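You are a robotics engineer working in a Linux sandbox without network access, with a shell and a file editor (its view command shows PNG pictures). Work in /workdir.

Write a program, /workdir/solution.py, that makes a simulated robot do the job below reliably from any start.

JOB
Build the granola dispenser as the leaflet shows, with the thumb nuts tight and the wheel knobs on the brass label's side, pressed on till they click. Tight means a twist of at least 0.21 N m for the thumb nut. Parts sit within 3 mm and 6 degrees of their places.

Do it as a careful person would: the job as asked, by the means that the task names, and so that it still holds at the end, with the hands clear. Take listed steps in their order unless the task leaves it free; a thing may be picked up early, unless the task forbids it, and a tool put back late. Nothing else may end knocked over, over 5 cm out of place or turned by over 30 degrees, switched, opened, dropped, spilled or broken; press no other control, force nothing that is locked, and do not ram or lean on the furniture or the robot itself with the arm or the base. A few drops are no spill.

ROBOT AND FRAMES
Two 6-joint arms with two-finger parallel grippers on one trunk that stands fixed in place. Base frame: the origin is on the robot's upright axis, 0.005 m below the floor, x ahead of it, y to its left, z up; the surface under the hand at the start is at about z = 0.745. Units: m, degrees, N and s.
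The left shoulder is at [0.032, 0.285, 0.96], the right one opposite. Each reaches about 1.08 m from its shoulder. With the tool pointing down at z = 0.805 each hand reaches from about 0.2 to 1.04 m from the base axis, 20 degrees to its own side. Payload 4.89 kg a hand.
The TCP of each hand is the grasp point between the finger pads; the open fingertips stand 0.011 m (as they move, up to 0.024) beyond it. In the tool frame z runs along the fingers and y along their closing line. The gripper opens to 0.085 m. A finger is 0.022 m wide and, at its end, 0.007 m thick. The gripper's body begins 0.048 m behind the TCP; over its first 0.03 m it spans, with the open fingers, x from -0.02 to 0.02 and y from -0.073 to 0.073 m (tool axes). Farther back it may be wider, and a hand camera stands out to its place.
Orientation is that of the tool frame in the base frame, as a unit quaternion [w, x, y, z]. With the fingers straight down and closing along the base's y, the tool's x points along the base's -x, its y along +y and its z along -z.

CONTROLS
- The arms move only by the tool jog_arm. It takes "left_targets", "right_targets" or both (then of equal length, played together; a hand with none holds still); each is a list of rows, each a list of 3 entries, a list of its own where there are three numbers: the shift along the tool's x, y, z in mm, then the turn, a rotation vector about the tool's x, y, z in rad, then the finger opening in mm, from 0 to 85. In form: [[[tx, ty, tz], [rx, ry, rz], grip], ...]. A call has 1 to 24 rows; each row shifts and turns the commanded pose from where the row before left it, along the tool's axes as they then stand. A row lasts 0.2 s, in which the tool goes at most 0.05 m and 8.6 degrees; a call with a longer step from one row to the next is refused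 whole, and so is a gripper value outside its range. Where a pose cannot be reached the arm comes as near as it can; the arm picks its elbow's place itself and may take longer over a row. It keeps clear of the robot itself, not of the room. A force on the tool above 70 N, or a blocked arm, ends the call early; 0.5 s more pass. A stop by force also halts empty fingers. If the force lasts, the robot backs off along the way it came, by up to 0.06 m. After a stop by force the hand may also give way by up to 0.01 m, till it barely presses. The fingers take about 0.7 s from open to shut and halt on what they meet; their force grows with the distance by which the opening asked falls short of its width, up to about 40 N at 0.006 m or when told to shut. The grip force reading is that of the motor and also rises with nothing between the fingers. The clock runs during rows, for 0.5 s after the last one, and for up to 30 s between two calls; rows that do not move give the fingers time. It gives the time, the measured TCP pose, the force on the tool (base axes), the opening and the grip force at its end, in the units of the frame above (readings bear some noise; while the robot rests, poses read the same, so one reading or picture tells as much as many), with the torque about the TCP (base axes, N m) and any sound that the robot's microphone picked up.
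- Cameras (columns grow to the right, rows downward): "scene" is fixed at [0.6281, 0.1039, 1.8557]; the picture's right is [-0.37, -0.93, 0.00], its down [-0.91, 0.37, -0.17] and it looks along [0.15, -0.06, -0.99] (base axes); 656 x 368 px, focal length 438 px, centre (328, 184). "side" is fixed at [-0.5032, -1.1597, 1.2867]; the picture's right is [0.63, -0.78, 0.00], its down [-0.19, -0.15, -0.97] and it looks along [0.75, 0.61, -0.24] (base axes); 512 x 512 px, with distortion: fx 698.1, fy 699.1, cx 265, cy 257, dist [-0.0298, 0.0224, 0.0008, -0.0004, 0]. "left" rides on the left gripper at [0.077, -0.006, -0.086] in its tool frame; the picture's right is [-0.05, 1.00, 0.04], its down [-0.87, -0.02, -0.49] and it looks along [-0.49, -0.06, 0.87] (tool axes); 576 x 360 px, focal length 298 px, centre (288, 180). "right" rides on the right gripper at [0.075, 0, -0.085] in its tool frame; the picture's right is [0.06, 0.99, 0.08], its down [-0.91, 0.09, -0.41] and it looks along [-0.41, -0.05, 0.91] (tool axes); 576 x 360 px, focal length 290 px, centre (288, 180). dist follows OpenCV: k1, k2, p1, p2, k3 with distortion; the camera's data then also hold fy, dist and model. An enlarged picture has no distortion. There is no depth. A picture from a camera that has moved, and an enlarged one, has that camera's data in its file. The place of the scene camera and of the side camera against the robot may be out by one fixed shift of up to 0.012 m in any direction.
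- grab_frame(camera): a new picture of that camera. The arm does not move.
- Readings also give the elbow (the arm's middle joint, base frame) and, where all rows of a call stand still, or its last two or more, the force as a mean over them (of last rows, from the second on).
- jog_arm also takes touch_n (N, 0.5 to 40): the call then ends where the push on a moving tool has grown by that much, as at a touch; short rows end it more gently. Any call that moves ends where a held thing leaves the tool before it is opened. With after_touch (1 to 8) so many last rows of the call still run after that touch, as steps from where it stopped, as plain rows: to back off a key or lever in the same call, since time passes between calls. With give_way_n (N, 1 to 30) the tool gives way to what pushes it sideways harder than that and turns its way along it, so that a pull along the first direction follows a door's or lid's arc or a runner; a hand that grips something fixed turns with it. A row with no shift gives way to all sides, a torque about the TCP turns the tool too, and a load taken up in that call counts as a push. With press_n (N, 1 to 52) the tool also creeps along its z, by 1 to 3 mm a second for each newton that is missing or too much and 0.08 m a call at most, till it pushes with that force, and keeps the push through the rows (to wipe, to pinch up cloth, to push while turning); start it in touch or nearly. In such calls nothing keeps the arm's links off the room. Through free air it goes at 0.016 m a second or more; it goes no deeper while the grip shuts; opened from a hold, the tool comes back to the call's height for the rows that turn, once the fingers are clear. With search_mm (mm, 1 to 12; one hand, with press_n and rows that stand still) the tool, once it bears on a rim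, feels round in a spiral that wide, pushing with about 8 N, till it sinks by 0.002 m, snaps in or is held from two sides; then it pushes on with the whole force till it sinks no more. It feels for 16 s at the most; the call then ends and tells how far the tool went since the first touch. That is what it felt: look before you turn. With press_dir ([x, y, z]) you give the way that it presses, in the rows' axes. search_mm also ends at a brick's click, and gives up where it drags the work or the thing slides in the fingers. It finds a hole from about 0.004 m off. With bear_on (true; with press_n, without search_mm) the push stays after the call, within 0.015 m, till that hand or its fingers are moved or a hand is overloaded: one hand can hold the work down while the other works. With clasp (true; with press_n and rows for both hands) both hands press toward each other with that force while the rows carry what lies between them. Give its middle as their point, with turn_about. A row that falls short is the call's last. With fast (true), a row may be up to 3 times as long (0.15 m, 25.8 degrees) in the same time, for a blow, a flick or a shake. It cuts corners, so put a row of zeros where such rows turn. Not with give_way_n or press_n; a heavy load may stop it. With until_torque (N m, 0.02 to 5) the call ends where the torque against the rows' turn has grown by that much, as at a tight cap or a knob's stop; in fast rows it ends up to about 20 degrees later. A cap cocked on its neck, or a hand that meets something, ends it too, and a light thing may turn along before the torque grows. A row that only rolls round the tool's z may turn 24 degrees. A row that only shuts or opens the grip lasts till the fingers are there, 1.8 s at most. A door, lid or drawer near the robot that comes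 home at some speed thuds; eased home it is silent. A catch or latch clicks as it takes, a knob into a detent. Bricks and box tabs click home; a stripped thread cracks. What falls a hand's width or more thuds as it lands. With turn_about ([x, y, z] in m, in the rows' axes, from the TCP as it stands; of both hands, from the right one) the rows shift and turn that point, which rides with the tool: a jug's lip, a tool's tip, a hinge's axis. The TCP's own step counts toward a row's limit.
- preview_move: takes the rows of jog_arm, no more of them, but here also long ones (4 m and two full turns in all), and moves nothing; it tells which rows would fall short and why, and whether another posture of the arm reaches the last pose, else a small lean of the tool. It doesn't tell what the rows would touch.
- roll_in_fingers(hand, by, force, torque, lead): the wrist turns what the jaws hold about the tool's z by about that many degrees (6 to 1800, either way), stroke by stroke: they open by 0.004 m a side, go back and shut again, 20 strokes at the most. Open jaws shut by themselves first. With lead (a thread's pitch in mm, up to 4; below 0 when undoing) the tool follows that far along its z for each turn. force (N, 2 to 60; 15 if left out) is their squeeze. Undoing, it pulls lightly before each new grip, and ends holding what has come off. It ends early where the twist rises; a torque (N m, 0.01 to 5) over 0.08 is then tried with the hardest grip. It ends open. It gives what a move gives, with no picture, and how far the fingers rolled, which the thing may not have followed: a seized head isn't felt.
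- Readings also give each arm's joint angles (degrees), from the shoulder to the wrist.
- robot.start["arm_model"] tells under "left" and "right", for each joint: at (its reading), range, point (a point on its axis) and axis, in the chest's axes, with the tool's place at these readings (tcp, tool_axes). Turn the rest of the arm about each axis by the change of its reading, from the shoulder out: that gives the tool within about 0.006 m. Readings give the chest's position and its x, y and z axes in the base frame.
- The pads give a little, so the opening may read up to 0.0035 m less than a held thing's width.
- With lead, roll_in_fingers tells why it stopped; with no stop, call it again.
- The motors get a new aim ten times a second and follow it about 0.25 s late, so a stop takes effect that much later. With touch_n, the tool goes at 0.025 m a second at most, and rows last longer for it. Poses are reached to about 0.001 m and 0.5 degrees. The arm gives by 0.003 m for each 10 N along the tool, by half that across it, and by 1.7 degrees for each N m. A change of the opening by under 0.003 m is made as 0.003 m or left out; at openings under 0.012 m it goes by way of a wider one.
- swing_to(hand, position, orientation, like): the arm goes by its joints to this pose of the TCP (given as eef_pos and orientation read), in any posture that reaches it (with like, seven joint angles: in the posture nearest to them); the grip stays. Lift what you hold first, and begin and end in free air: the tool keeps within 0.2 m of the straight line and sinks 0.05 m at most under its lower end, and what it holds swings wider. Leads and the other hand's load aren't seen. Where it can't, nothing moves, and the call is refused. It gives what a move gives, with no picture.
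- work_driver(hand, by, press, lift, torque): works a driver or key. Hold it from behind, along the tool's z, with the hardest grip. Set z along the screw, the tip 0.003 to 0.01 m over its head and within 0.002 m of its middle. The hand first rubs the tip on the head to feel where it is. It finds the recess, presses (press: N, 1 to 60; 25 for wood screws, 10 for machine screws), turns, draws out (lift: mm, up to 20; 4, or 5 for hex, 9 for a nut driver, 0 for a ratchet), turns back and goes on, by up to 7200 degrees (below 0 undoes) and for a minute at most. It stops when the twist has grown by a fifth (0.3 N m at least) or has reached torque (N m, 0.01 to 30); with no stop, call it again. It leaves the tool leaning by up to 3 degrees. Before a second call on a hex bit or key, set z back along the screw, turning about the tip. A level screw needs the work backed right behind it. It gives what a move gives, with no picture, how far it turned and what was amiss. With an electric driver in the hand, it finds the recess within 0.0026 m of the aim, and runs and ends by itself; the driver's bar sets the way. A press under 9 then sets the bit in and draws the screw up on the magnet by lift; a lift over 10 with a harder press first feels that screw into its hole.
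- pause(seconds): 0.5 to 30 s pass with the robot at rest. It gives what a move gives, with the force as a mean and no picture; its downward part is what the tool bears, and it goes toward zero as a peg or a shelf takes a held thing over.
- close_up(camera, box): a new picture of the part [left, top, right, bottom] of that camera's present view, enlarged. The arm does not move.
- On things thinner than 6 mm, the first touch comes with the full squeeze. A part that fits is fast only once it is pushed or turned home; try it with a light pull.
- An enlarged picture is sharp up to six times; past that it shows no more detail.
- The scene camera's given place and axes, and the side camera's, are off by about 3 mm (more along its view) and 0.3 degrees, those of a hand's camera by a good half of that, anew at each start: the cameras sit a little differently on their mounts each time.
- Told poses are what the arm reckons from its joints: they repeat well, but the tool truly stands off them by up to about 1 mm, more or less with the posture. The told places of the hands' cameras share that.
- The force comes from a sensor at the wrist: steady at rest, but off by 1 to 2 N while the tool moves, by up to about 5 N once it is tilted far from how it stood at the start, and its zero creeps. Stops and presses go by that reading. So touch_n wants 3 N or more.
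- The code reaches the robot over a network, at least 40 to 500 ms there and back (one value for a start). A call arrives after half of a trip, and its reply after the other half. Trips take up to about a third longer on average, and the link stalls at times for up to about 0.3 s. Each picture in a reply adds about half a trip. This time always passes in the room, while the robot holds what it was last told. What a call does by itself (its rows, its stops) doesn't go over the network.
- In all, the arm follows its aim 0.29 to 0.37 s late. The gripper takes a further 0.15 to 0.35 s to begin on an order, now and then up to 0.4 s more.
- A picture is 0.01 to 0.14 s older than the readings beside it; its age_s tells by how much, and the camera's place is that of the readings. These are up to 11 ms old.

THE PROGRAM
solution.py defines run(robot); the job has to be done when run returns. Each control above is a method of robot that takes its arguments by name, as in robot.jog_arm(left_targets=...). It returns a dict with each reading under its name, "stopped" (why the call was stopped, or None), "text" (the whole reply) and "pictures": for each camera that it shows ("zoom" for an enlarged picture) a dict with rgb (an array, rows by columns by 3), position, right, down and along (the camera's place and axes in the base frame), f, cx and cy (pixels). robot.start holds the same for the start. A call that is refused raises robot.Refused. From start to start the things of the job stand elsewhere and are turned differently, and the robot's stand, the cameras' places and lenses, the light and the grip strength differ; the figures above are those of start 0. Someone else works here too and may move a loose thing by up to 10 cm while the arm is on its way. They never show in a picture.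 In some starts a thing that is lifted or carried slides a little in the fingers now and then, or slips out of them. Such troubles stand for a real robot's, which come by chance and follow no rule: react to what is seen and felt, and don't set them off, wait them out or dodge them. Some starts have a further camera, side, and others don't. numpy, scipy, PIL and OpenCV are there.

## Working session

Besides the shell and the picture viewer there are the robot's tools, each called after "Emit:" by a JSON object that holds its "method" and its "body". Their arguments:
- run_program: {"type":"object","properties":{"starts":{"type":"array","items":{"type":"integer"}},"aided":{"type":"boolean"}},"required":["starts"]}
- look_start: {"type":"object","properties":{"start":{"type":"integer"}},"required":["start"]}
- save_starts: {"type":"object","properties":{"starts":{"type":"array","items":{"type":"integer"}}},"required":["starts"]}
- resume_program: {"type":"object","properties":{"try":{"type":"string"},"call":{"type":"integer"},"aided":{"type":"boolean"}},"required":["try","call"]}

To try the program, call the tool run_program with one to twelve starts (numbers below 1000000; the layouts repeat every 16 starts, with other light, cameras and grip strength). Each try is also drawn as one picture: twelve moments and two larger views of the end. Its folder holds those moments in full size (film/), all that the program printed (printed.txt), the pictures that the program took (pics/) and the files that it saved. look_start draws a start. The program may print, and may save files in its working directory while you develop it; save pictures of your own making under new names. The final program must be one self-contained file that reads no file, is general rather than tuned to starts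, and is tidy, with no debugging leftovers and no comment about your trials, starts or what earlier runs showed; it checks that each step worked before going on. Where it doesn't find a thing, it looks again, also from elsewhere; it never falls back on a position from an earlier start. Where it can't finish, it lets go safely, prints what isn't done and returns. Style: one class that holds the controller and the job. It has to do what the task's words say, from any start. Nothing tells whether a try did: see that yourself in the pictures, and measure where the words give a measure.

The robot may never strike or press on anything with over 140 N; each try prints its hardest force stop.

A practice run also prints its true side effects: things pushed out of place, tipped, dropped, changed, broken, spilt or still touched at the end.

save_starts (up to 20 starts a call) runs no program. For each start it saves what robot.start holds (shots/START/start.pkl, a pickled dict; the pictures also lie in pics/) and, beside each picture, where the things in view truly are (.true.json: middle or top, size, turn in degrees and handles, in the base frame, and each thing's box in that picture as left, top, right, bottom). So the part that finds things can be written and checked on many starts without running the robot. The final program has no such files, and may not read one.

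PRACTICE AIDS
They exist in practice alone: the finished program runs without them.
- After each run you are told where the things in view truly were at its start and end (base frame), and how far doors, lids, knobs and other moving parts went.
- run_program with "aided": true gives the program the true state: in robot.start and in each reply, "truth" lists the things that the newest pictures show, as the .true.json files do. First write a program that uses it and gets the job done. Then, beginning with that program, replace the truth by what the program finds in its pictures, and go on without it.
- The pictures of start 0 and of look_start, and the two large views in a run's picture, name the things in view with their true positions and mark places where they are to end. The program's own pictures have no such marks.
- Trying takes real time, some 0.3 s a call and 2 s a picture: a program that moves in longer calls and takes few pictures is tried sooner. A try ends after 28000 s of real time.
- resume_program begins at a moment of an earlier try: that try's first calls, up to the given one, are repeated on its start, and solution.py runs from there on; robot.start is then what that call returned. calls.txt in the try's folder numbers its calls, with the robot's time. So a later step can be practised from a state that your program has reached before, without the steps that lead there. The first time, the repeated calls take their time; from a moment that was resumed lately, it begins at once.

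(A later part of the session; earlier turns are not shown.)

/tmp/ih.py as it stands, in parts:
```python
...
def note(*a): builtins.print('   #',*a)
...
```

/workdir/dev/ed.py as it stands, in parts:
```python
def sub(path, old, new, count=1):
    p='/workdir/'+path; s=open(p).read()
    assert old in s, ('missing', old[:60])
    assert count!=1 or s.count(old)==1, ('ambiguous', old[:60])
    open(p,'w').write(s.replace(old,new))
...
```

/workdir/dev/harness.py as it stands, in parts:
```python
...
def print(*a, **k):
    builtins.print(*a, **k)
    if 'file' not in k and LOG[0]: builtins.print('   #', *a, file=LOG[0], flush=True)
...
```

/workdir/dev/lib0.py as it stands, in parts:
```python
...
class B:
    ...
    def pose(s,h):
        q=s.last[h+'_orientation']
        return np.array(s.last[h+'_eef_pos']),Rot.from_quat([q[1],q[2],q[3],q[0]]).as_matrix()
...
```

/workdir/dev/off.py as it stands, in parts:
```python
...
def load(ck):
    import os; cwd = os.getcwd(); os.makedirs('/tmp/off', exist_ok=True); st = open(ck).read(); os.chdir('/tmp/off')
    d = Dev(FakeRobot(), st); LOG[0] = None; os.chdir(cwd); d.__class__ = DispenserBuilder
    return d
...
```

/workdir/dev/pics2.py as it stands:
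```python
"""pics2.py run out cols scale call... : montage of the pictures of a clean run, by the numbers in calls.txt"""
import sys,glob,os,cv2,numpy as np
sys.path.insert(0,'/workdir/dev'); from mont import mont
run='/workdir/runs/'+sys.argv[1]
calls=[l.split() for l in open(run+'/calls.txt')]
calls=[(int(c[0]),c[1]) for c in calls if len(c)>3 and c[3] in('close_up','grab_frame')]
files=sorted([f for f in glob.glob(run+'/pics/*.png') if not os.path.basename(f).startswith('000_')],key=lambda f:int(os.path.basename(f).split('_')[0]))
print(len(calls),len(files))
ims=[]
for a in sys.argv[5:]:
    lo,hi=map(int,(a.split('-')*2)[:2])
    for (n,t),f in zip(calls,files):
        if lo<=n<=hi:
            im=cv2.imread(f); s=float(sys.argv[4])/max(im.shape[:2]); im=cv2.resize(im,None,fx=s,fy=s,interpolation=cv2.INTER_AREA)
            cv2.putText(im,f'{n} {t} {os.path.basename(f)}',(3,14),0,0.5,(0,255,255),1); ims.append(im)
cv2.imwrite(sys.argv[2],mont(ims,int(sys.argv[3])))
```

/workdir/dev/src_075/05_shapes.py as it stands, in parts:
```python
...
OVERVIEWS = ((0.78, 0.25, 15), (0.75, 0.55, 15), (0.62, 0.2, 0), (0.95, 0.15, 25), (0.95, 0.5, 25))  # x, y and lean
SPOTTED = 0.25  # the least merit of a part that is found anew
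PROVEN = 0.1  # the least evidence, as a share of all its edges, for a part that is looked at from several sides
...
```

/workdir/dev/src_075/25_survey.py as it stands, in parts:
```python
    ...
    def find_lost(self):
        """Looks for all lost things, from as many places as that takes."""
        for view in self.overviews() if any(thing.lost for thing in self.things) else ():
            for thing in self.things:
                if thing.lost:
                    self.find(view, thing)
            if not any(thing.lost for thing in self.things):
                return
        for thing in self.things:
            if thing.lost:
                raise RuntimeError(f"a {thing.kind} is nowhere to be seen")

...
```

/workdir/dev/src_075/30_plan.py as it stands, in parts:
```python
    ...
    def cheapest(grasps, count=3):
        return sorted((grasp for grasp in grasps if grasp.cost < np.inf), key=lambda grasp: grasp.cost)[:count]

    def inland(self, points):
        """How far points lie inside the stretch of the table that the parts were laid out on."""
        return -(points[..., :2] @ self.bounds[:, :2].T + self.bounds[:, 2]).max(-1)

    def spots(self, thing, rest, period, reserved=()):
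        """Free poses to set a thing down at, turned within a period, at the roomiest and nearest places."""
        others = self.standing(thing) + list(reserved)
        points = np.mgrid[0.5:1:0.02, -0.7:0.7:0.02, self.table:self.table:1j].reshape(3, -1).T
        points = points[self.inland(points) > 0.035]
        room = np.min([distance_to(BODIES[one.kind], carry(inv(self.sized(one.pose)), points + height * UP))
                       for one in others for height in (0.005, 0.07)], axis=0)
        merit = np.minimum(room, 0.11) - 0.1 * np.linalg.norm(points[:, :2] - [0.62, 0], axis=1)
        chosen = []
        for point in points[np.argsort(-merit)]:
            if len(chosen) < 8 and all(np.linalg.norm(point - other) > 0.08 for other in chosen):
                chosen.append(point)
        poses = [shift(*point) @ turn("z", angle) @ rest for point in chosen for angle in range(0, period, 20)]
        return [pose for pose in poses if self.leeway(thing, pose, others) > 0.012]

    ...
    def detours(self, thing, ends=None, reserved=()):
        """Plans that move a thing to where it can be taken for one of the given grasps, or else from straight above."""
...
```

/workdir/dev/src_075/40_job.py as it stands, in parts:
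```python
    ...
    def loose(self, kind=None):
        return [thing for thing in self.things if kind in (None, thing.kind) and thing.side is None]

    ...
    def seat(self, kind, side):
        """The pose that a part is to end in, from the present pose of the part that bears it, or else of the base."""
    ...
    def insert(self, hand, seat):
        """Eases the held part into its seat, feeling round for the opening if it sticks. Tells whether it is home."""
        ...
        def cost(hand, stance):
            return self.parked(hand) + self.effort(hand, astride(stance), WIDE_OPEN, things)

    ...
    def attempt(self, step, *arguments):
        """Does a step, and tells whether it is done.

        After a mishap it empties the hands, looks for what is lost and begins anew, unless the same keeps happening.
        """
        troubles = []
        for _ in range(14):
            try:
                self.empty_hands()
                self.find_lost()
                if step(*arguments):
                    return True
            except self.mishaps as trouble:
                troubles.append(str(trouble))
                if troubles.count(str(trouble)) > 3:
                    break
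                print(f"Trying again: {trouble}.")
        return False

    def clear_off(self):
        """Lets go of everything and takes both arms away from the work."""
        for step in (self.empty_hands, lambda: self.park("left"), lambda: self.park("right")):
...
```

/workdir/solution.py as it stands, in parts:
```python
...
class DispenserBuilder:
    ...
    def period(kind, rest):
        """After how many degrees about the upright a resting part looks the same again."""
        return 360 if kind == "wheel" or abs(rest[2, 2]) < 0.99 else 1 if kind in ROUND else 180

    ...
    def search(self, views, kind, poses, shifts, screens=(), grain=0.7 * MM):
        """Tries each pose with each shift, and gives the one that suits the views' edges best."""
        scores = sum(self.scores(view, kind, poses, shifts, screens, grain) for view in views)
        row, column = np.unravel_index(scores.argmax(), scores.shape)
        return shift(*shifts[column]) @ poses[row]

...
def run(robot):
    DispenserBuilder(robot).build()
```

View /tmp/f.png

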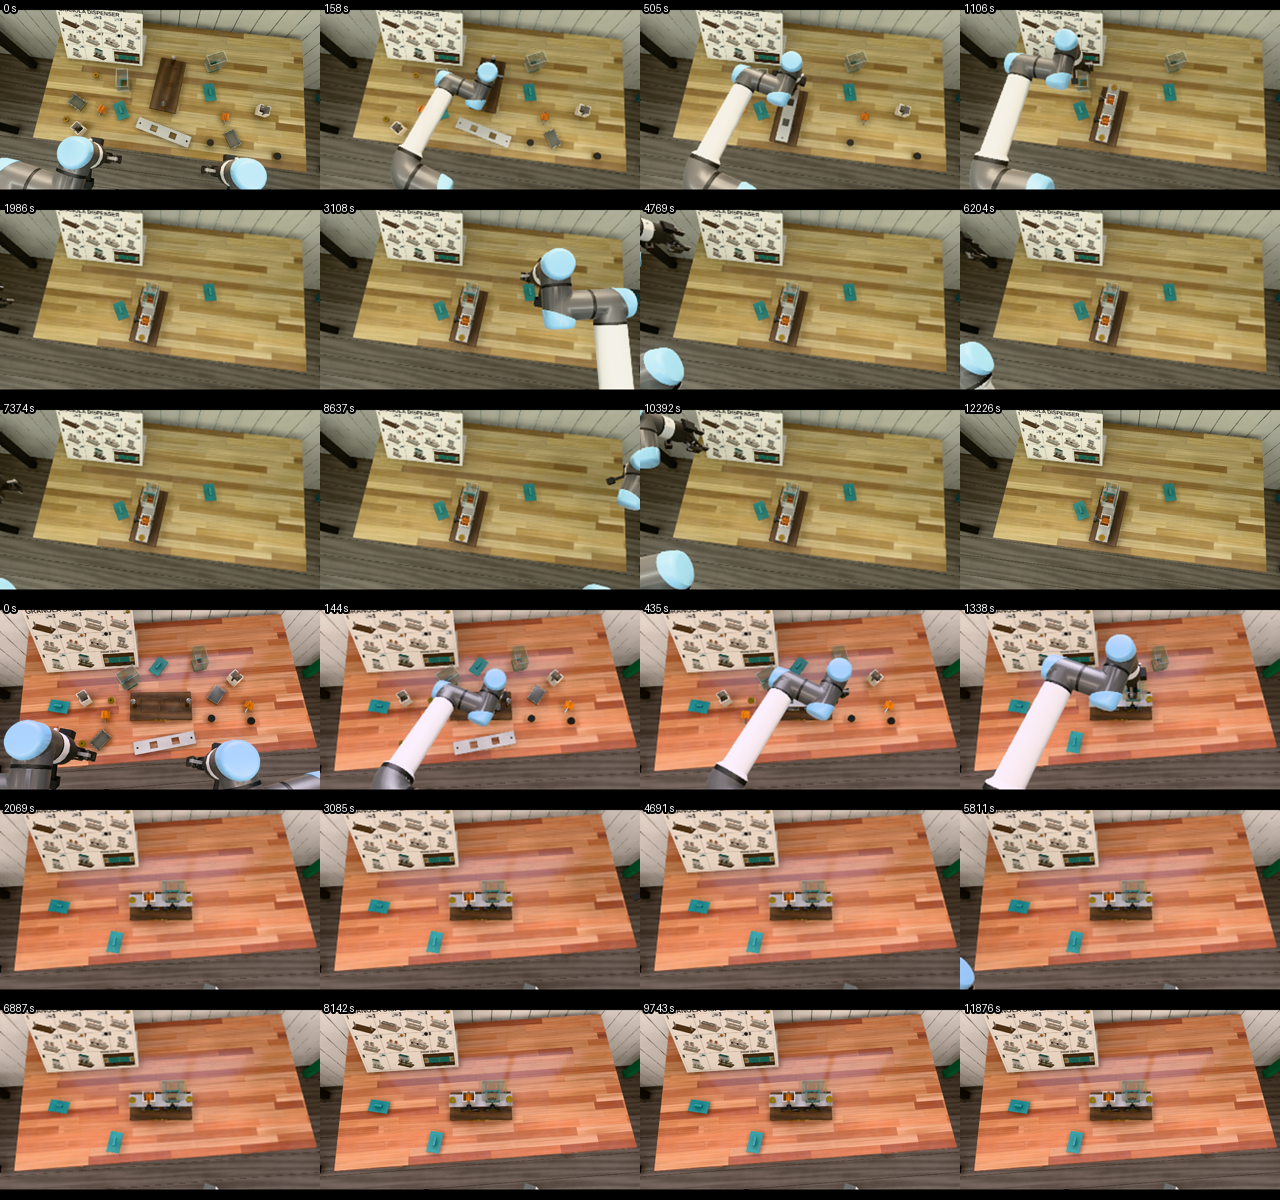

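```bash
cd /workdir && sed -n 432,446p runs/075_start198/calls.txt | tr '\n' ';'; echo; sed -n 474,489p runs/075_start199/calls.txt | tr '\n' ';'; echo; python3 dev/pics2.py 075_start198 /tmp/a1.png 4 400 432-445; python3 dev/pics2.py 075_start199 /tmp/a2.png 4 400 474-488; python3 dev/mont.py /tmp/a.png 1 /tmp/a1.png /tmp/a2.png; sed -n '/def grasp/,/def inland/p' src/30_plan.py; sed -n '/def detours/,/def strain/p' src/30_plan.py; grep -h -B2 "hopper slipped" runs/074_start1{83,91}/log.txt | cut -c1-220; grep -h "plan cost.*hopper" runs/074_start183/log.txt runs/063_start15[01]/log.txt
```

```text
432 1192.5 s jog_arm;433 1195.0 s jog_arm;434 1201.0 s jog_arm;435 1201.2 s close_up;436 1203.2 s jog_arm;437 1206.1 s jog_arm;438 1206.2 s close_up;439 1209.2 s jog_arm;440 1212.3 s jog_arm;441 1213.5 s pause;442 1219.2 s jog_arm;443 1221.7 s jog_arm;444 1223.1 s jog_arm;445 1223.2 s grab_frame;446 1223.6 s close_up;
474 1433.3 s jog_arm;475 1437.3 s jog_arm;476 1439.1 s jog_arm;477 1439.3 s close_up;478 1441.3 s jog_arm;479 1444.4 s jog_arm;480 1444.6 s close_up;481 1447.5 s jog_arm;482 1453.9 s jog_arm;483 1455.5 s jog_arm;484 1456.7 s pause;485 1462.5 s jog_arm;486 1466.1 s jog_arm;487 1467.6 s jog_arm;488 1467.8 s grab_frame;489 1468.2 s close_up;
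1105 1105
1199 1199
    def grasp(self, hand, hold, thing, pose, others, seated=False):
        """The best way for a hand to have a thing at a pose with a given hold, among other things."""
        best = SimpleNamespace(hand=hand, hold=hold, pose=pose, twist=None, cost=np.inf)
        if seated and (hold.cost >= MAKESHIFT or thing.kind == "nut" and hold.tilt):
            return best
        for twist in self.twists(thing.kind, seated):
            things = others + [SimpleNamespace(kind=thing.kind, pose=pose @ twist)]
            via = [pose @ self.at(z=SEATS[thing.kind][2]) @ shift(z=STANDOFF) @ twist @ hold.pose] if seated else []
            cost = hold.cost / 2 + self.effort(hand, pose @ twist @ hold.pose, hold.opening, things, via)
            if cost < best.cost:
                best.twist, best.cost = twist, cost
        best.cost += 0.4 * self.parked(hand)
        return best

    def grasps(self, thing, pose, others, seated=False):
        """One grasp for each hand and hold, always in the same order."""
        for hold, hand in itertools.product(self.holds(thing.kind), HANDS):
            yield self.grasp(hand, hold, thing, pose, others, seated)

    def reachable(self, thing, others, cost=6.0):
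        return any(grasp.cost < cost for grasp in self.grasps(thing, thing.pose, others))

    @staticmethod
    def cheapest(grasps, count=3):
        return sorted((grasp for grasp in grasps if grasp.cost < np.inf), key=lambda grasp: grasp.cost)[:count]

    def inland(self, points):
    def detours(self, thing, ends=None, reserved=()):
        """Plans that move a thing to where it can be taken for one of the given grasps, or else from straight above."""
        others, rest = self.standing(thing), next(self.rests(thing.kind))
        takes = self.cheapest(self.grasps(thing, thing.pose, others))
        if ends is None:
            ends = [SimpleNamespace(hand=hand, hold=next(self.holds(thing.kind)), cost=0) for hand in HANDS]
        for spot in self.spots(thing, rest, self.period(thing.kind, rest), reserved) if takes and ends else ():
            onward = min(self.grasp(end.hand, end.hold, thing, spot, others).cost + 2 * end.cost for end in ends)
            for take in takes if onward < np.inf else ():
                leave = self.grasp(take.hand, take.hold, thing, spot, others)
                yield SimpleNamespace(thing=thing, take=take, leave=leave, cost=take.cost + leave.cost + onward + 2)

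    @staticmethod
    def toppled(thing):
        return angle_between(thing.pose[:3, 2], UP) > 32

    def rightings(self, thing):
        """Plans that turn a toppled thing over: upright, or else first onto its side."""
        others = self.standing(thing)
        takes = self.cheapest(self.grasps(thing, thing.pose, others), None)

        def onward(spot):
            slant = shift(*self.middle(thing.kind, spot)) @ turn("z", heading(spot[:3, 2])) @ turn("y", 45) @ DOWN
            return min(10, *(self.effort(hand, slant @ shift(z=-0.02) @ turn("z", flip), 0.05, others)
                             for hand in HANDS for flip in (0, 180)))

        def ways(lean):
            for take in takes:
                rest = shift(z=0.004) @ self.lying(thing.kind, nudge([0, 0, 0, *np.radians(lean) * take.hold.axis]))
                if angle_between((rest @ take.hold.pose)[:3, 2], -UP) < 61:
                    yield take, rest

        for lean in [0] + [sign * lean for lean in LEANS.get(thing.kind, ()) for sign in (-1, 1)]:
            for take, rest in itertools.islice(ways(lean), 8):
                for spot in self.spots(thing, rest, 360)[:36]:
                    cost = take.cost + self.effort(take.hand, spot @ take.hold.pose, take.hold.opening, others)
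                    if cost < np.inf:
                        yield SimpleNamespace(thing=thing, take=take, leave=SimpleNamespace(pose=spot, twist=np.eye(4)),
                                              cost=cost + (abs(lean) / 7 + onward(spot) if lean else 0))

    def clearings(self, things, seat=None):
        """Plans that move away another thing, which bars the way to one of the things or to their seat."""
        for other in self.movable(*things):
            if any(self.reachable(thing, self.standing(thing, other), np.inf) for thing in things) and (
                    seat is None or self.cheapest(self.grasps(things[0], seat, self.standing(other), seated=True))):
                yield from (plan for plan in self.detours(other) if gap(plan.leave.pose, other.pose)[0] > 0.1)

    def plan(self, things, seat):
        """Chooses a thing and the grasps to take and to leave it.

        That is one of the given things, to its seat or to a better pose on the table, or a thing that bars the way.
        """
        toppled = list(filter(self.toppled, things))
        if toppled:
            things, plans = toppled, [plan for thing in toppled for plan in self.rightings(thing)]
        else:
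            ends = list(self.grasps(things[0], seat, self.standing(), seated=True))
            plans = [SimpleNamespace(thing=thing, take=take, leave=leave, cost=take.cost + 2 * leave.cost)
                     for thing in things
                     for take, leave in zip(self.grasps(thing, thing.pose, self.standing(thing)), ends)]
            if min(plan.cost for plan in plans) > 7:
                plans += [plan for thing in things for plan in self.detours(thing, self.cheapest(ends))]
        if not self.cheapest(plans):
            plans = self.clearings(things, seat)
        for plan in self.cheapest(plans):
            note('plan cost', round(plan.cost, 2), plan.take.hand, 'tilt', plan.take.hold.tilt, 'w', round(plan.take.hold.width, 3), plan.thing.kind, 'direct', plan.leave.pose is seat)
            return plan
        for thing in things:
            thing.lost = True
        raise RuntimeError(f"no arm can bring a {things[0].kind} to its place")

    def strain(self, pose):
409 jog_arm {'left_targets': 12} 1289.6 l [0.7617, 0.3845, 0.9072] F[0.1, -0.4, -0.6] M[0.02, 0.01, -0.01] w0.0 g0.1 stopped in row 8 (left hand): the held thing left the tool; the commanded pose is now the measured one
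410 pause {'seconds': 0.5} 1290.8 
   # Trying again: the hopper slipped out of the fingers.
--
414 jog_arm {'left_targets': 13} 1272.5 l [0.849, 0.1471, 0.9346] F[-0.2, -0.7, -0.6] M[0.07, -0.07, 0.05] w0.0 g11.5 stopped in row 6 (left hand): the held thing left the tool; the commanded pose is now the measured one
415 pause {'seconds': 0.5} 1273.7 
   # Trying again: the hopper slipped out of the fingers.
   # plan cost 2.18 left tilt 45 w 0.056 hopper direct False
   # plan cost 0.78 left tilt -10 w 0.056 hopper direct True
   # plan cost 7.27 right tilt -45 w 0.056 hopper direct False
   # plan cost 1.79 left tilt 0 w 0.056 hopper direct True
   # plan cost 0.1 left tilt 0 w 0.056 hopper direct True
   # plan cost 10.64 right tilt -30 w 0.003 hopper direct False
   # plan cost 0.66 right tilt -10 w 0.056 hopper direct True
   # plan cost 0.61 left tilt -10 w 0.055 hopper direct True
   # plan cost 7.18 right tilt -45 w 0.055 hopper direct False
   # plan cost 1.79 left tilt 0 w 0.055 hopper direct True
```

View /tmp/a.png

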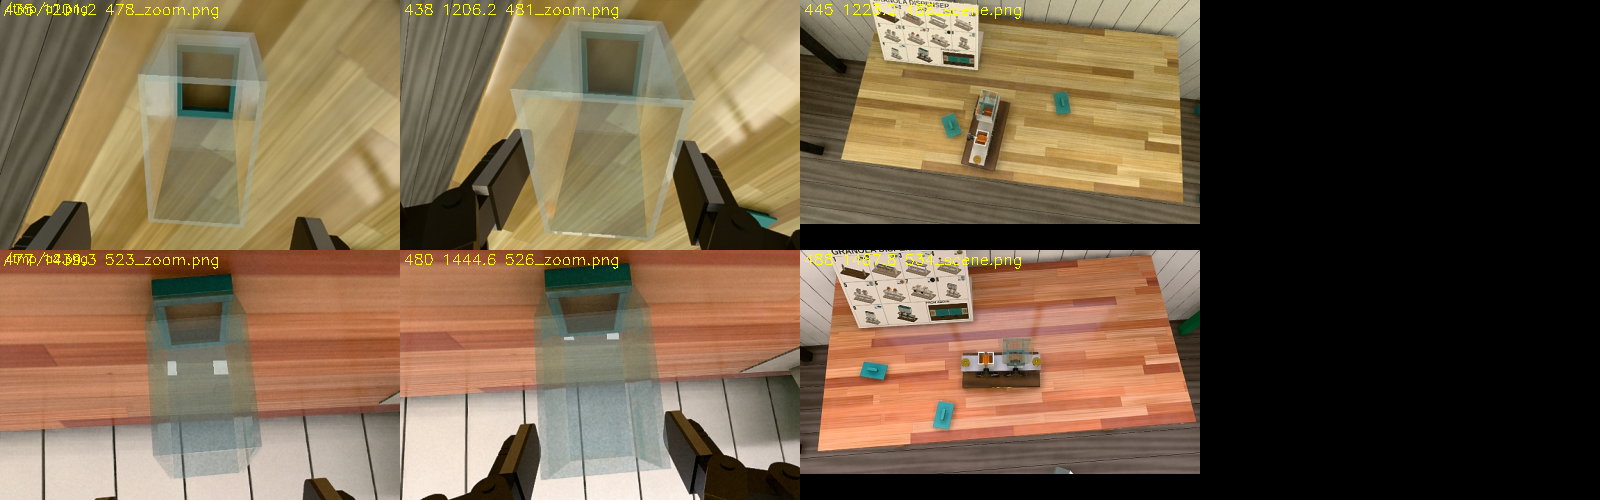

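```bash
cd /workdir && for f in $(grep -l "nowhere to be seen" runs/*/printed.txt); do grep -q "is built" $f && echo "$f: $(head -3 $f | tr '\n' ' ' | cut -c1-160)"; done; python3 - <<'E'
import sys; sys.path.insert(0,'dev')
from ed import *
sub('src/30_plan.py','''    def spots(self, thing, rest, period, reserved=()):
        """Free poses to set a thing down at, turned within a period, at the roomiest and nearest places."""''',
'''    def spots(self, thing, rest, period, reserved=(), margin=INLAND[-1]):
        """Free poses to set a thing down at, turned within a period, at the roomiest and nearest places inland."""''')
sub('src/30_plan.py','self.inland(points) > 0.035]','self.inland(points) > margin]')
sub('src/30_plan.py','def detours(self, thing, ends=None, reserved=()):','def detours(self, thing, ends=None, reserved=(), margin=INLAND[-1]):')
sub('src/30_plan.py','''        for spot in self.spots(thing, rest, self.period(thing.kind, rest), reserved) if''',
'''        bother = 2 + 12 * (INLAND[0] - margin)  # what falls near the table's edge may end on the floor
        for spot in self.spots(thing, rest, self.period(thing.kind, rest), reserved, margin) if''')
sub('src/30_plan.py','''                yield SimpleNamespace(thing=thing, take=take, leave=leave, cost=take.cost + leave.cost + onward + 2)''',
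'''                cost = take.cost + leave.cost + onward + bother
                yield SimpleNamespace(thing=thing, take=take, leave=leave, cost=cost)''')
sub('src/30_plan.py','''                plans += [plan for thing in things for plan in self.detours(thing, self.cheapest(ends))]''',
'''                plans += [plan for thing, margin in itertools.product(things, INLAND)
                          for plan in self.detours(thing, self.cheapest(ends), margin=margin)]''')
sub('src/05_shapes.py','SPOTTED = 0.25','INLAND = (0.17, 0.11, 0.035)  # how far from the edge of the work area a part is set down: for choice, and at need\nSPOTTED = 0.25')
sub('src/25_survey.py','''        """Looks for all lost things, from as many places as that takes."""''','''        """Looks for all lost things, from as many places as that takes. Raises LookupError if one has gone for good."""''')
sub('src/25_survey.py','raise RuntimeError(f"a {thing.kind} is nowhere','raise (RuntimeError if thing.pose is None else LookupError)(f"a {thing.kind} is nowhere')
sub('src/40_job.py','''                print(f"Trying again: {trouble}.")
''','''                print(f"Trying again: {trouble}.")
            except LookupError as trouble:
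                print(f"Giving up: {trouble}.")
                break
''')
E
cat > /tmp/sp.py <<'E'
exec(open('/workdir/dev/off.py').read())
import multiprocessing as mp
def one(run):
    global INLAND
    L=open(run+'/log.txt').read().split('\n'); ck=None; out=[]
    for i,l in enumerate(L):
        m=re.match(r'   # checkpoint (\d+)',l)
        if m: ck=int(m[1])
        m=re.match(r'   # plan cost.* (hopper|chute) direct False',l)
        if m and ck:
            side=int(re.search(r", (-?\d)\)",next(x for x in L[i:] if 'checkpoint' in x))[1])
            d=load(f'{run}/ck_{ck:04d}.txt'); ck=None; s=f'{run[-3:]} {m[1]}'
            for INLAND in ((0.035,),(0.17,0.11,0.035)):
                t=time.time(); seat=d.seat(m[1],side); p=d.plan(d.loose(m[1]),seat)
                s+=f' | direct {p.leave.pose is seat} cost {p.cost:.1f} at {p.leave.pose[:2,3]} inland {d.inland(p.leave.pose[:3,3]):.2f} {time.time()-t:.0f}s'
            out.append(s)
    return out
with mp.Pool(2) as P:
    for o in P.imap(one,sorted(glob.glob('/workdir/runs/074_*'))+['/workdir/runs/063_start150']):
        for s in o: print(s,flush=True)
E
OMP_NUM_THREADS=1 timeout 150 python3 /tmp/sp.py; dev/final.sh && awk 'length>120' solution.py
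```

```text
runs/075_start201/printed.txt: Trying again: a wheel is nowhere to be seen. The dispenser is built. 
183 hopper | direct False cost 2.2 at [0.64 0.18] inland 0.04 8s | direct False cost 2.2 at [0.64 0.18] inland 0.04 8s
183 hopper | direct False cost 7.3 at [0.64 0.18] inland 0.04 1s | direct False cost 7.2 at [0.74 0.38] inland 0.17 2s
190 hopper | direct False cost 10.9 at [0.66 0.  ] inland 0.04 1s | direct False cost 11.1 at [ 0.82 -0.04] inland 0.19 3s
191 hopper | direct True cost 2.6 at [ 0.8  -0.14] inland 0.19 1s | direct True cost 2.6 at [ 0.8  -0.14] inland 0.19 1s
191 hopper | direct True cost 1.5 at [ 0.81 -0.04] inland 0.19 1s | direct True cost 1.5 at [ 0.81 -0.04] inland 0.19 1s
196 chute | direct False cost 3.7 at [ 0.68 -0.06] inland 0.04 2s | direct False cost 3.9 at [0.84 0.04] inland 0.18 3s
150 hopper | direct False cost 10.6 at [ 0.66 -0.08] inland 0.05 2s | direct False cost 10.8 at [ 0.8  -0.08] inland 0.19 3s
  1873  12905 105970 solution.py
```

```bash
cd /workdir && cp solution.py dev/final_076.py && rm -rf dev/src_076 && cp -r src dev/src_076 && grep -c "note(" solution.py
```

```text
0
```

Emit:
{"method": "run_program", "body": {"starts": [214,215,222,228]}}

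```text
start 214: the program ran to its end; ended at 1309 s after 504 calls; force stops 0; side effects: none; picture: runs/076_start214/film.png
truly, at the start (base frame, m): granola dispenser base middle [0.924, 0.031, 0.801], turned 176.0 degrees; bridge plate middle [0.68, 0.022, 0.755], turned -103.0 degrees; crumb dish middle [0.767, 0.47, 0.758], turned 63.0 degrees; granola chute middle [0.634, 0.418, 0.786], turned -124.0 degrees; portion wheel middle [0.74, 0.339, 0.768], turned -109.0 degrees; granola hopper middle [0.892, 0.251, 0.807], turned 10.0 degrees; hopper lid middle [0.757, 0.245, 0.763], turned -150.0 degrees; crumb dish middle [0.695, -0.312, 0.758], turned 31.0 degrees; granola chute middle [0.844, -0.438, 0.786], turned 81.0 degrees; portion wheel middle [0.787, -0.266, 0.768], turned -93.0 degrees; granola hopper middle [1.055, -0.187, 0.807], turned -64.0 degrees; hopper lid middle [0.914, -0.184, 0.763], turned -165.0 degrees; thumb nut middle [0.675, 0.505, 0.757], turned -177.0 degrees; wheel knob middle [0.66, -0.207, 0.761], turned 106.0 degrees; thumb nut middle [0.923, 0.408, 0.757], turned -61.0 degrees; wheel knob middle [0.642, -0.524, 0.761], turned 46.0 degrees
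truly, at the end (base frame, m): granola dispenser base middle [0.749, 0.102, 0.801], turned 175.0 degrees; bridge plate middle [0.749, 0.102, 0.835], turned 175.0 degrees; crumb dish middle [0.798, 0.097, 0.773], turned -5.0 degrees; granola chute middle [0.797, 0.098, 0.855], turned 175.0 degrees; portion wheel middle [0.701, 0.114, 0.865], turned 175.0 degrees; granola hopper middle [0.798, 0.098, 0.937], turned -5.0 degrees; hopper lid middle [0.7, 0.107, 1.0], turned 175.0 degrees; crumb dish middle [0.7, 0.105, 0.773], turned -5.0 degrees; granola chute middle [0.701, 0.107, 0.855], turned 175.0 degrees; portion wheel middle [0.797, 0.105, 0.865], turned 175.0 degrees; granola hopper middle [0.7, 0.107, 0.937], turned -5.0 degrees; hopper lid middle [0.797, 0.098, 1.0], turned 175.0 degrees; thumb nut middle [0.87, 0.092, 0.847], turned 4.0 degrees; wheel knob middle [0.8, 0.138, 0.865], turned 175.0 degrees; thumb nut middle [0.629, 0.111, 0.847], turned 102.0 degrees; wheel knob middle [0.704, 0.147, 0.865], turned 175.0 degrees
The dispenser is built.

start 215: the program ran to its end; ended at 1472 s after 472 calls; force stops 0; side effects: none; picture: runs/076_start215/film.png
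truly, at the start (base frame, m): granola dispenser base middle [0.817, 0.15, 0.799], turned -79.0 degrees; bridge plate middle [0.654, 0.105, 0.752], turned -69.0 degrees; crumb dish middle [0.616, 0.385, 0.755], turned -31.0 degrees; granola chute middle [0.782, 0.493, 0.784], turned -138.0 degrees; portion wheel middle [0.722, 0.387, 0.766], turned -79.0 degrees; granola hopper middle [0.905, 0.315, 0.804], turned -46.0 degrees; hopper lid middle [0.733, 0.611, 0.76], turned -89.0 degrees; crumb dish middle [0.916, -0.095, 0.755], turned 155.0 degrees; granola chute middle [0.998, -0.163, 0.784], turned 51.0 degrees; portion wheel middle [0.88, -0.242, 0.766], turned -110.0 degrees; granola hopper middle [1.055, 0.011, 0.804], turned -159.0 degrees; hopper lid middle [1.013, 0.197, 0.76], turned -24.0 degrees; thumb nut middle [0.803, 0.383, 0.755], turned 105.0 degrees; wheel knob middle [0.817, -0.259, 0.759], turned 179.0 degrees; thumb nut middle [0.587, 0.46, 0.755], turned -120.0 degrees; wheel knob middle [0.797, -0.084, 0.759], turned 73.0 degrees
truly, at the end (base frame, m): granola dispenser base middle [0.817, 0.15, 0.799], turned -79.0 degrees; bridge plate middle [0.818, 0.15, 0.833], turned -79.0 degrees; crumb dish middle [0.827, 0.103, 0.77], turned -79.0 degrees; granola chute middle [0.828, 0.103, 0.853], turned -79.0 degrees; portion wheel middle [0.801, 0.197, 0.862], turned -79.0 degrees; granola hopper middle [0.827, 0.102, 0.934], turned -79.0 degrees; hopper lid middle [0.827, 0.102, 0.997], turned -79.0 degrees; crumb dish middle [0.808, 0.199, 0.77], turned 101.0 degrees; granola chute middle [0.809, 0.198, 0.853], turned 101.0 degrees; portion wheel middle [0.82, 0.101, 0.862], turned -79.0 degrees; granola hopper middle [0.809, 0.198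, 0.934], turned 101.0 degrees; hopper lid middle [0.81, 0.198, 0.997], turned -79.0 degrees; thumb nut middle [0.795, 0.269, 0.845], turned 103.0 degrees; wheel knob middle [0.769, 0.19, 0.862], turned 101.0 degrees; thumb nut middle [0.841, 0.032, 0.845], turned -168.0 degrees; wheel knob middle [0.787, 0.095, 0.862], turned -79.0 degrees
The dispenser is built.

start 222: the program ran to its end; ended at 1542 s after 552 calls; force stops 0; side effects: none; picture: runs/076_start222/film.png
truly, at the start (base frame, m): granola dispenser base middle [0.908, 0.148, 0.785], turned 168.0 degrees; bridge plate middle [0.662, 0.089, 0.738], turned -85.0 degrees; crumb dish middle [0.806, 0.306, 0.741], turned -81.0 degrees; granola chute middle [0.901, 0.338, 0.77], turned 55.0 degrees; portion wheel middle [0.614, 0.418, 0.751], turned -87.0 degrees; granola hopper middle [0.857, 0.465, 0.791], turned -117.0 degrees; hopper lid middle [0.595, 0.525, 0.746], turned 45.0 degrees; crumb dish middle [0.757, -0.319, 0.741], turned 152.0 degrees; granola chute middle [0.891, -0.336, 0.77], turned 176.0 degrees; portion wheel middle [0.812, -0.146, 0.751], turned -33.0 degrees; granola hopper middle [1.058, -0.173, 0.791], turned 77.0 degrees; hopper lid middle [0.696, -0.139, 0.746], turned 174.0 degrees; thumb nut middle [0.723, -0.239, 0.74], turned -122.0 degrees; wheel knob middle [0.66, 0.287, 0.745], turned -14.0 degrees; thumb nut middle [0.807, 0.572, 0.74], turned -173.0 degrees; wheel knob middle [0.771, -0.061, 0.745], turned -179.0 degrees
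truly, at the end (base frame, m): granola dispenser base middle [0.764, 0.163, 0.785], turned 167.0 degrees; bridge plate middle [0.764, 0.162, 0.82], turned -13.0 degrees; crumb dish middle [0.812, 0.152, 0.756], turned 167.0 degrees; granola chute middle [0.716, 0.173, 0.841], turned -12.0 degrees; portion wheel middle [0.815, 0.159, 0.85], turned 167.0 degrees; granola hopper middle [0.813, 0.151, 0.924], turned 167.0 degrees; hopper lid middle [0.813, 0.151, 0.989], turned 167.0 degrees; crumb dish middle [0.715, 0.174, 0.756], turned 167.0 degrees; granola chute middle [0.813, 0.151, 0.841], turned 167.0 degrees; portion wheel middle [0.718, 0.18, 0.85], turned 168.0 degrees; granola hopper middle [0.716, 0.173, 0.924], turned 168.0 degrees; hopper lid middle [0.715, 0.172, 0.989], turned -12.0 degrees; thumb nut middle [0.643, 0.189, 0.832], turned -124.0 degrees; wheel knob middle [0.725, 0.214, 0.85], turned 168.0 degrees; thumb nut middle [0.885, 0.136, 0.832], turned 117.0 degrees; wheel knob middle [0.822, 0.192, 0.85], turned -12.0 degrees
Trying again: the fingers missed the dish.
The dispenser is built.

start 228: the program ran to its end; ended at 1381 s after 476 calls; force stops 0; side effects: none; picture: runs/076_start228/film.png
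truly, at the start (base frame, m): granola dispenser base middle [0.849, -0.152, 0.787], turned -91.0 degrees; bridge plate middle [0.701, -0.1, 0.741], turned -98.0 degrees; crumb dish middle [0.75, 0.097, 0.744], turned -6.0 degrees; granola chute middle [0.999, 0.194, 0.773], turned -7.0 degrees; portion wheel middle [0.77, 0.21, 0.754], turned -98.0 degrees; granola hopper middle [1.033, -0.188, 0.793], turned -5.0 degrees; hopper lid middle [0.868, 0.098, 0.749], turned -29.0 degrees; crumb dish middle [0.689, -0.353, 0.744], turned -54.0 degrees; granola chute middle [0.926, -0.536, 0.773], turned -177.0 degrees; portion wheel middle [0.803, -0.468, 0.754], turned -73.0 degrees; granola hopper middle [0.945, -0.36, 0.793], turned 145.0 degrees; hopper lid middle [0.785, -0.369, 0.749], turned -105.0 degrees; thumb nut middle [0.686, 0.168, 0.743], turned -135.0 degrees; wheel knob middle [0.616, -0.395, 0.747], turned -108.0 degrees; thumb nut middle [0.89, 0.265, 0.743], turned 155.0 degrees; wheel knob middle [0.754, -0.521, 0.747], turned -159.0 degrees
truly, at the end (base frame, m): granola dispenser base middle [0.848, -0.152, 0.787], turned -91.0 degrees; bridge plate middle [0.848, -0.152, 0.822], turned -91.0 degrees; crumb dish middle [0.849, -0.103, 0.759], turned 89.0 degrees; granola chute middle [0.847, -0.201, 0.842], turned -91.0 degrees; portion wheel middle [0.842, -0.104, 0.851], turned -91.0 degrees; granola hopper middle [0.849, -0.104, 0.924], turned 89.0 degrees; hopper lid middle [0.848, -0.202, 0.987], turned 89.0 degrees; crumb dish middle [0.848, -0.201, 0.759], turned 89.0 degrees; granola chute middle [0.849, -0.104, 0.842], turned -91.0 degrees; portion wheel middle [0.84, -0.201, 0.851], turned -91.0 degrees; granola hopper middle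 [0.848, -0.202, 0.924], turned -91.0 degrees; hopper lid middle [0.849, -0.104, 0.987], turned -91.0 degrees; thumb nut middle [0.851, -0.03, 0.834], turned 42.0 degrees; wheel knob middle [0.809, -0.104, 0.851], turned -91.0 degrees; thumb nut middle [0.846, -0.273, 0.834], turned -40.0 degrees; wheel knob middle [0.806, -0.2, 0.851], turned -91.0 degrees
The dispenser is built.
```

```bash
cd /workdir && cmp solution.py dev/final_076.py && echo same && wc solution.py && ls && ls -d run*/* 2>/dev/null | tail -5
```

```text
same
  1873  12905 105970 solution.py
__pycache__
dev
pics
runs
shots
solution.py
src
src_v2
start0
v
runs/075_start212
runs/076_start214
runs/076_start215
runs/076_start222
runs/076_start228
```

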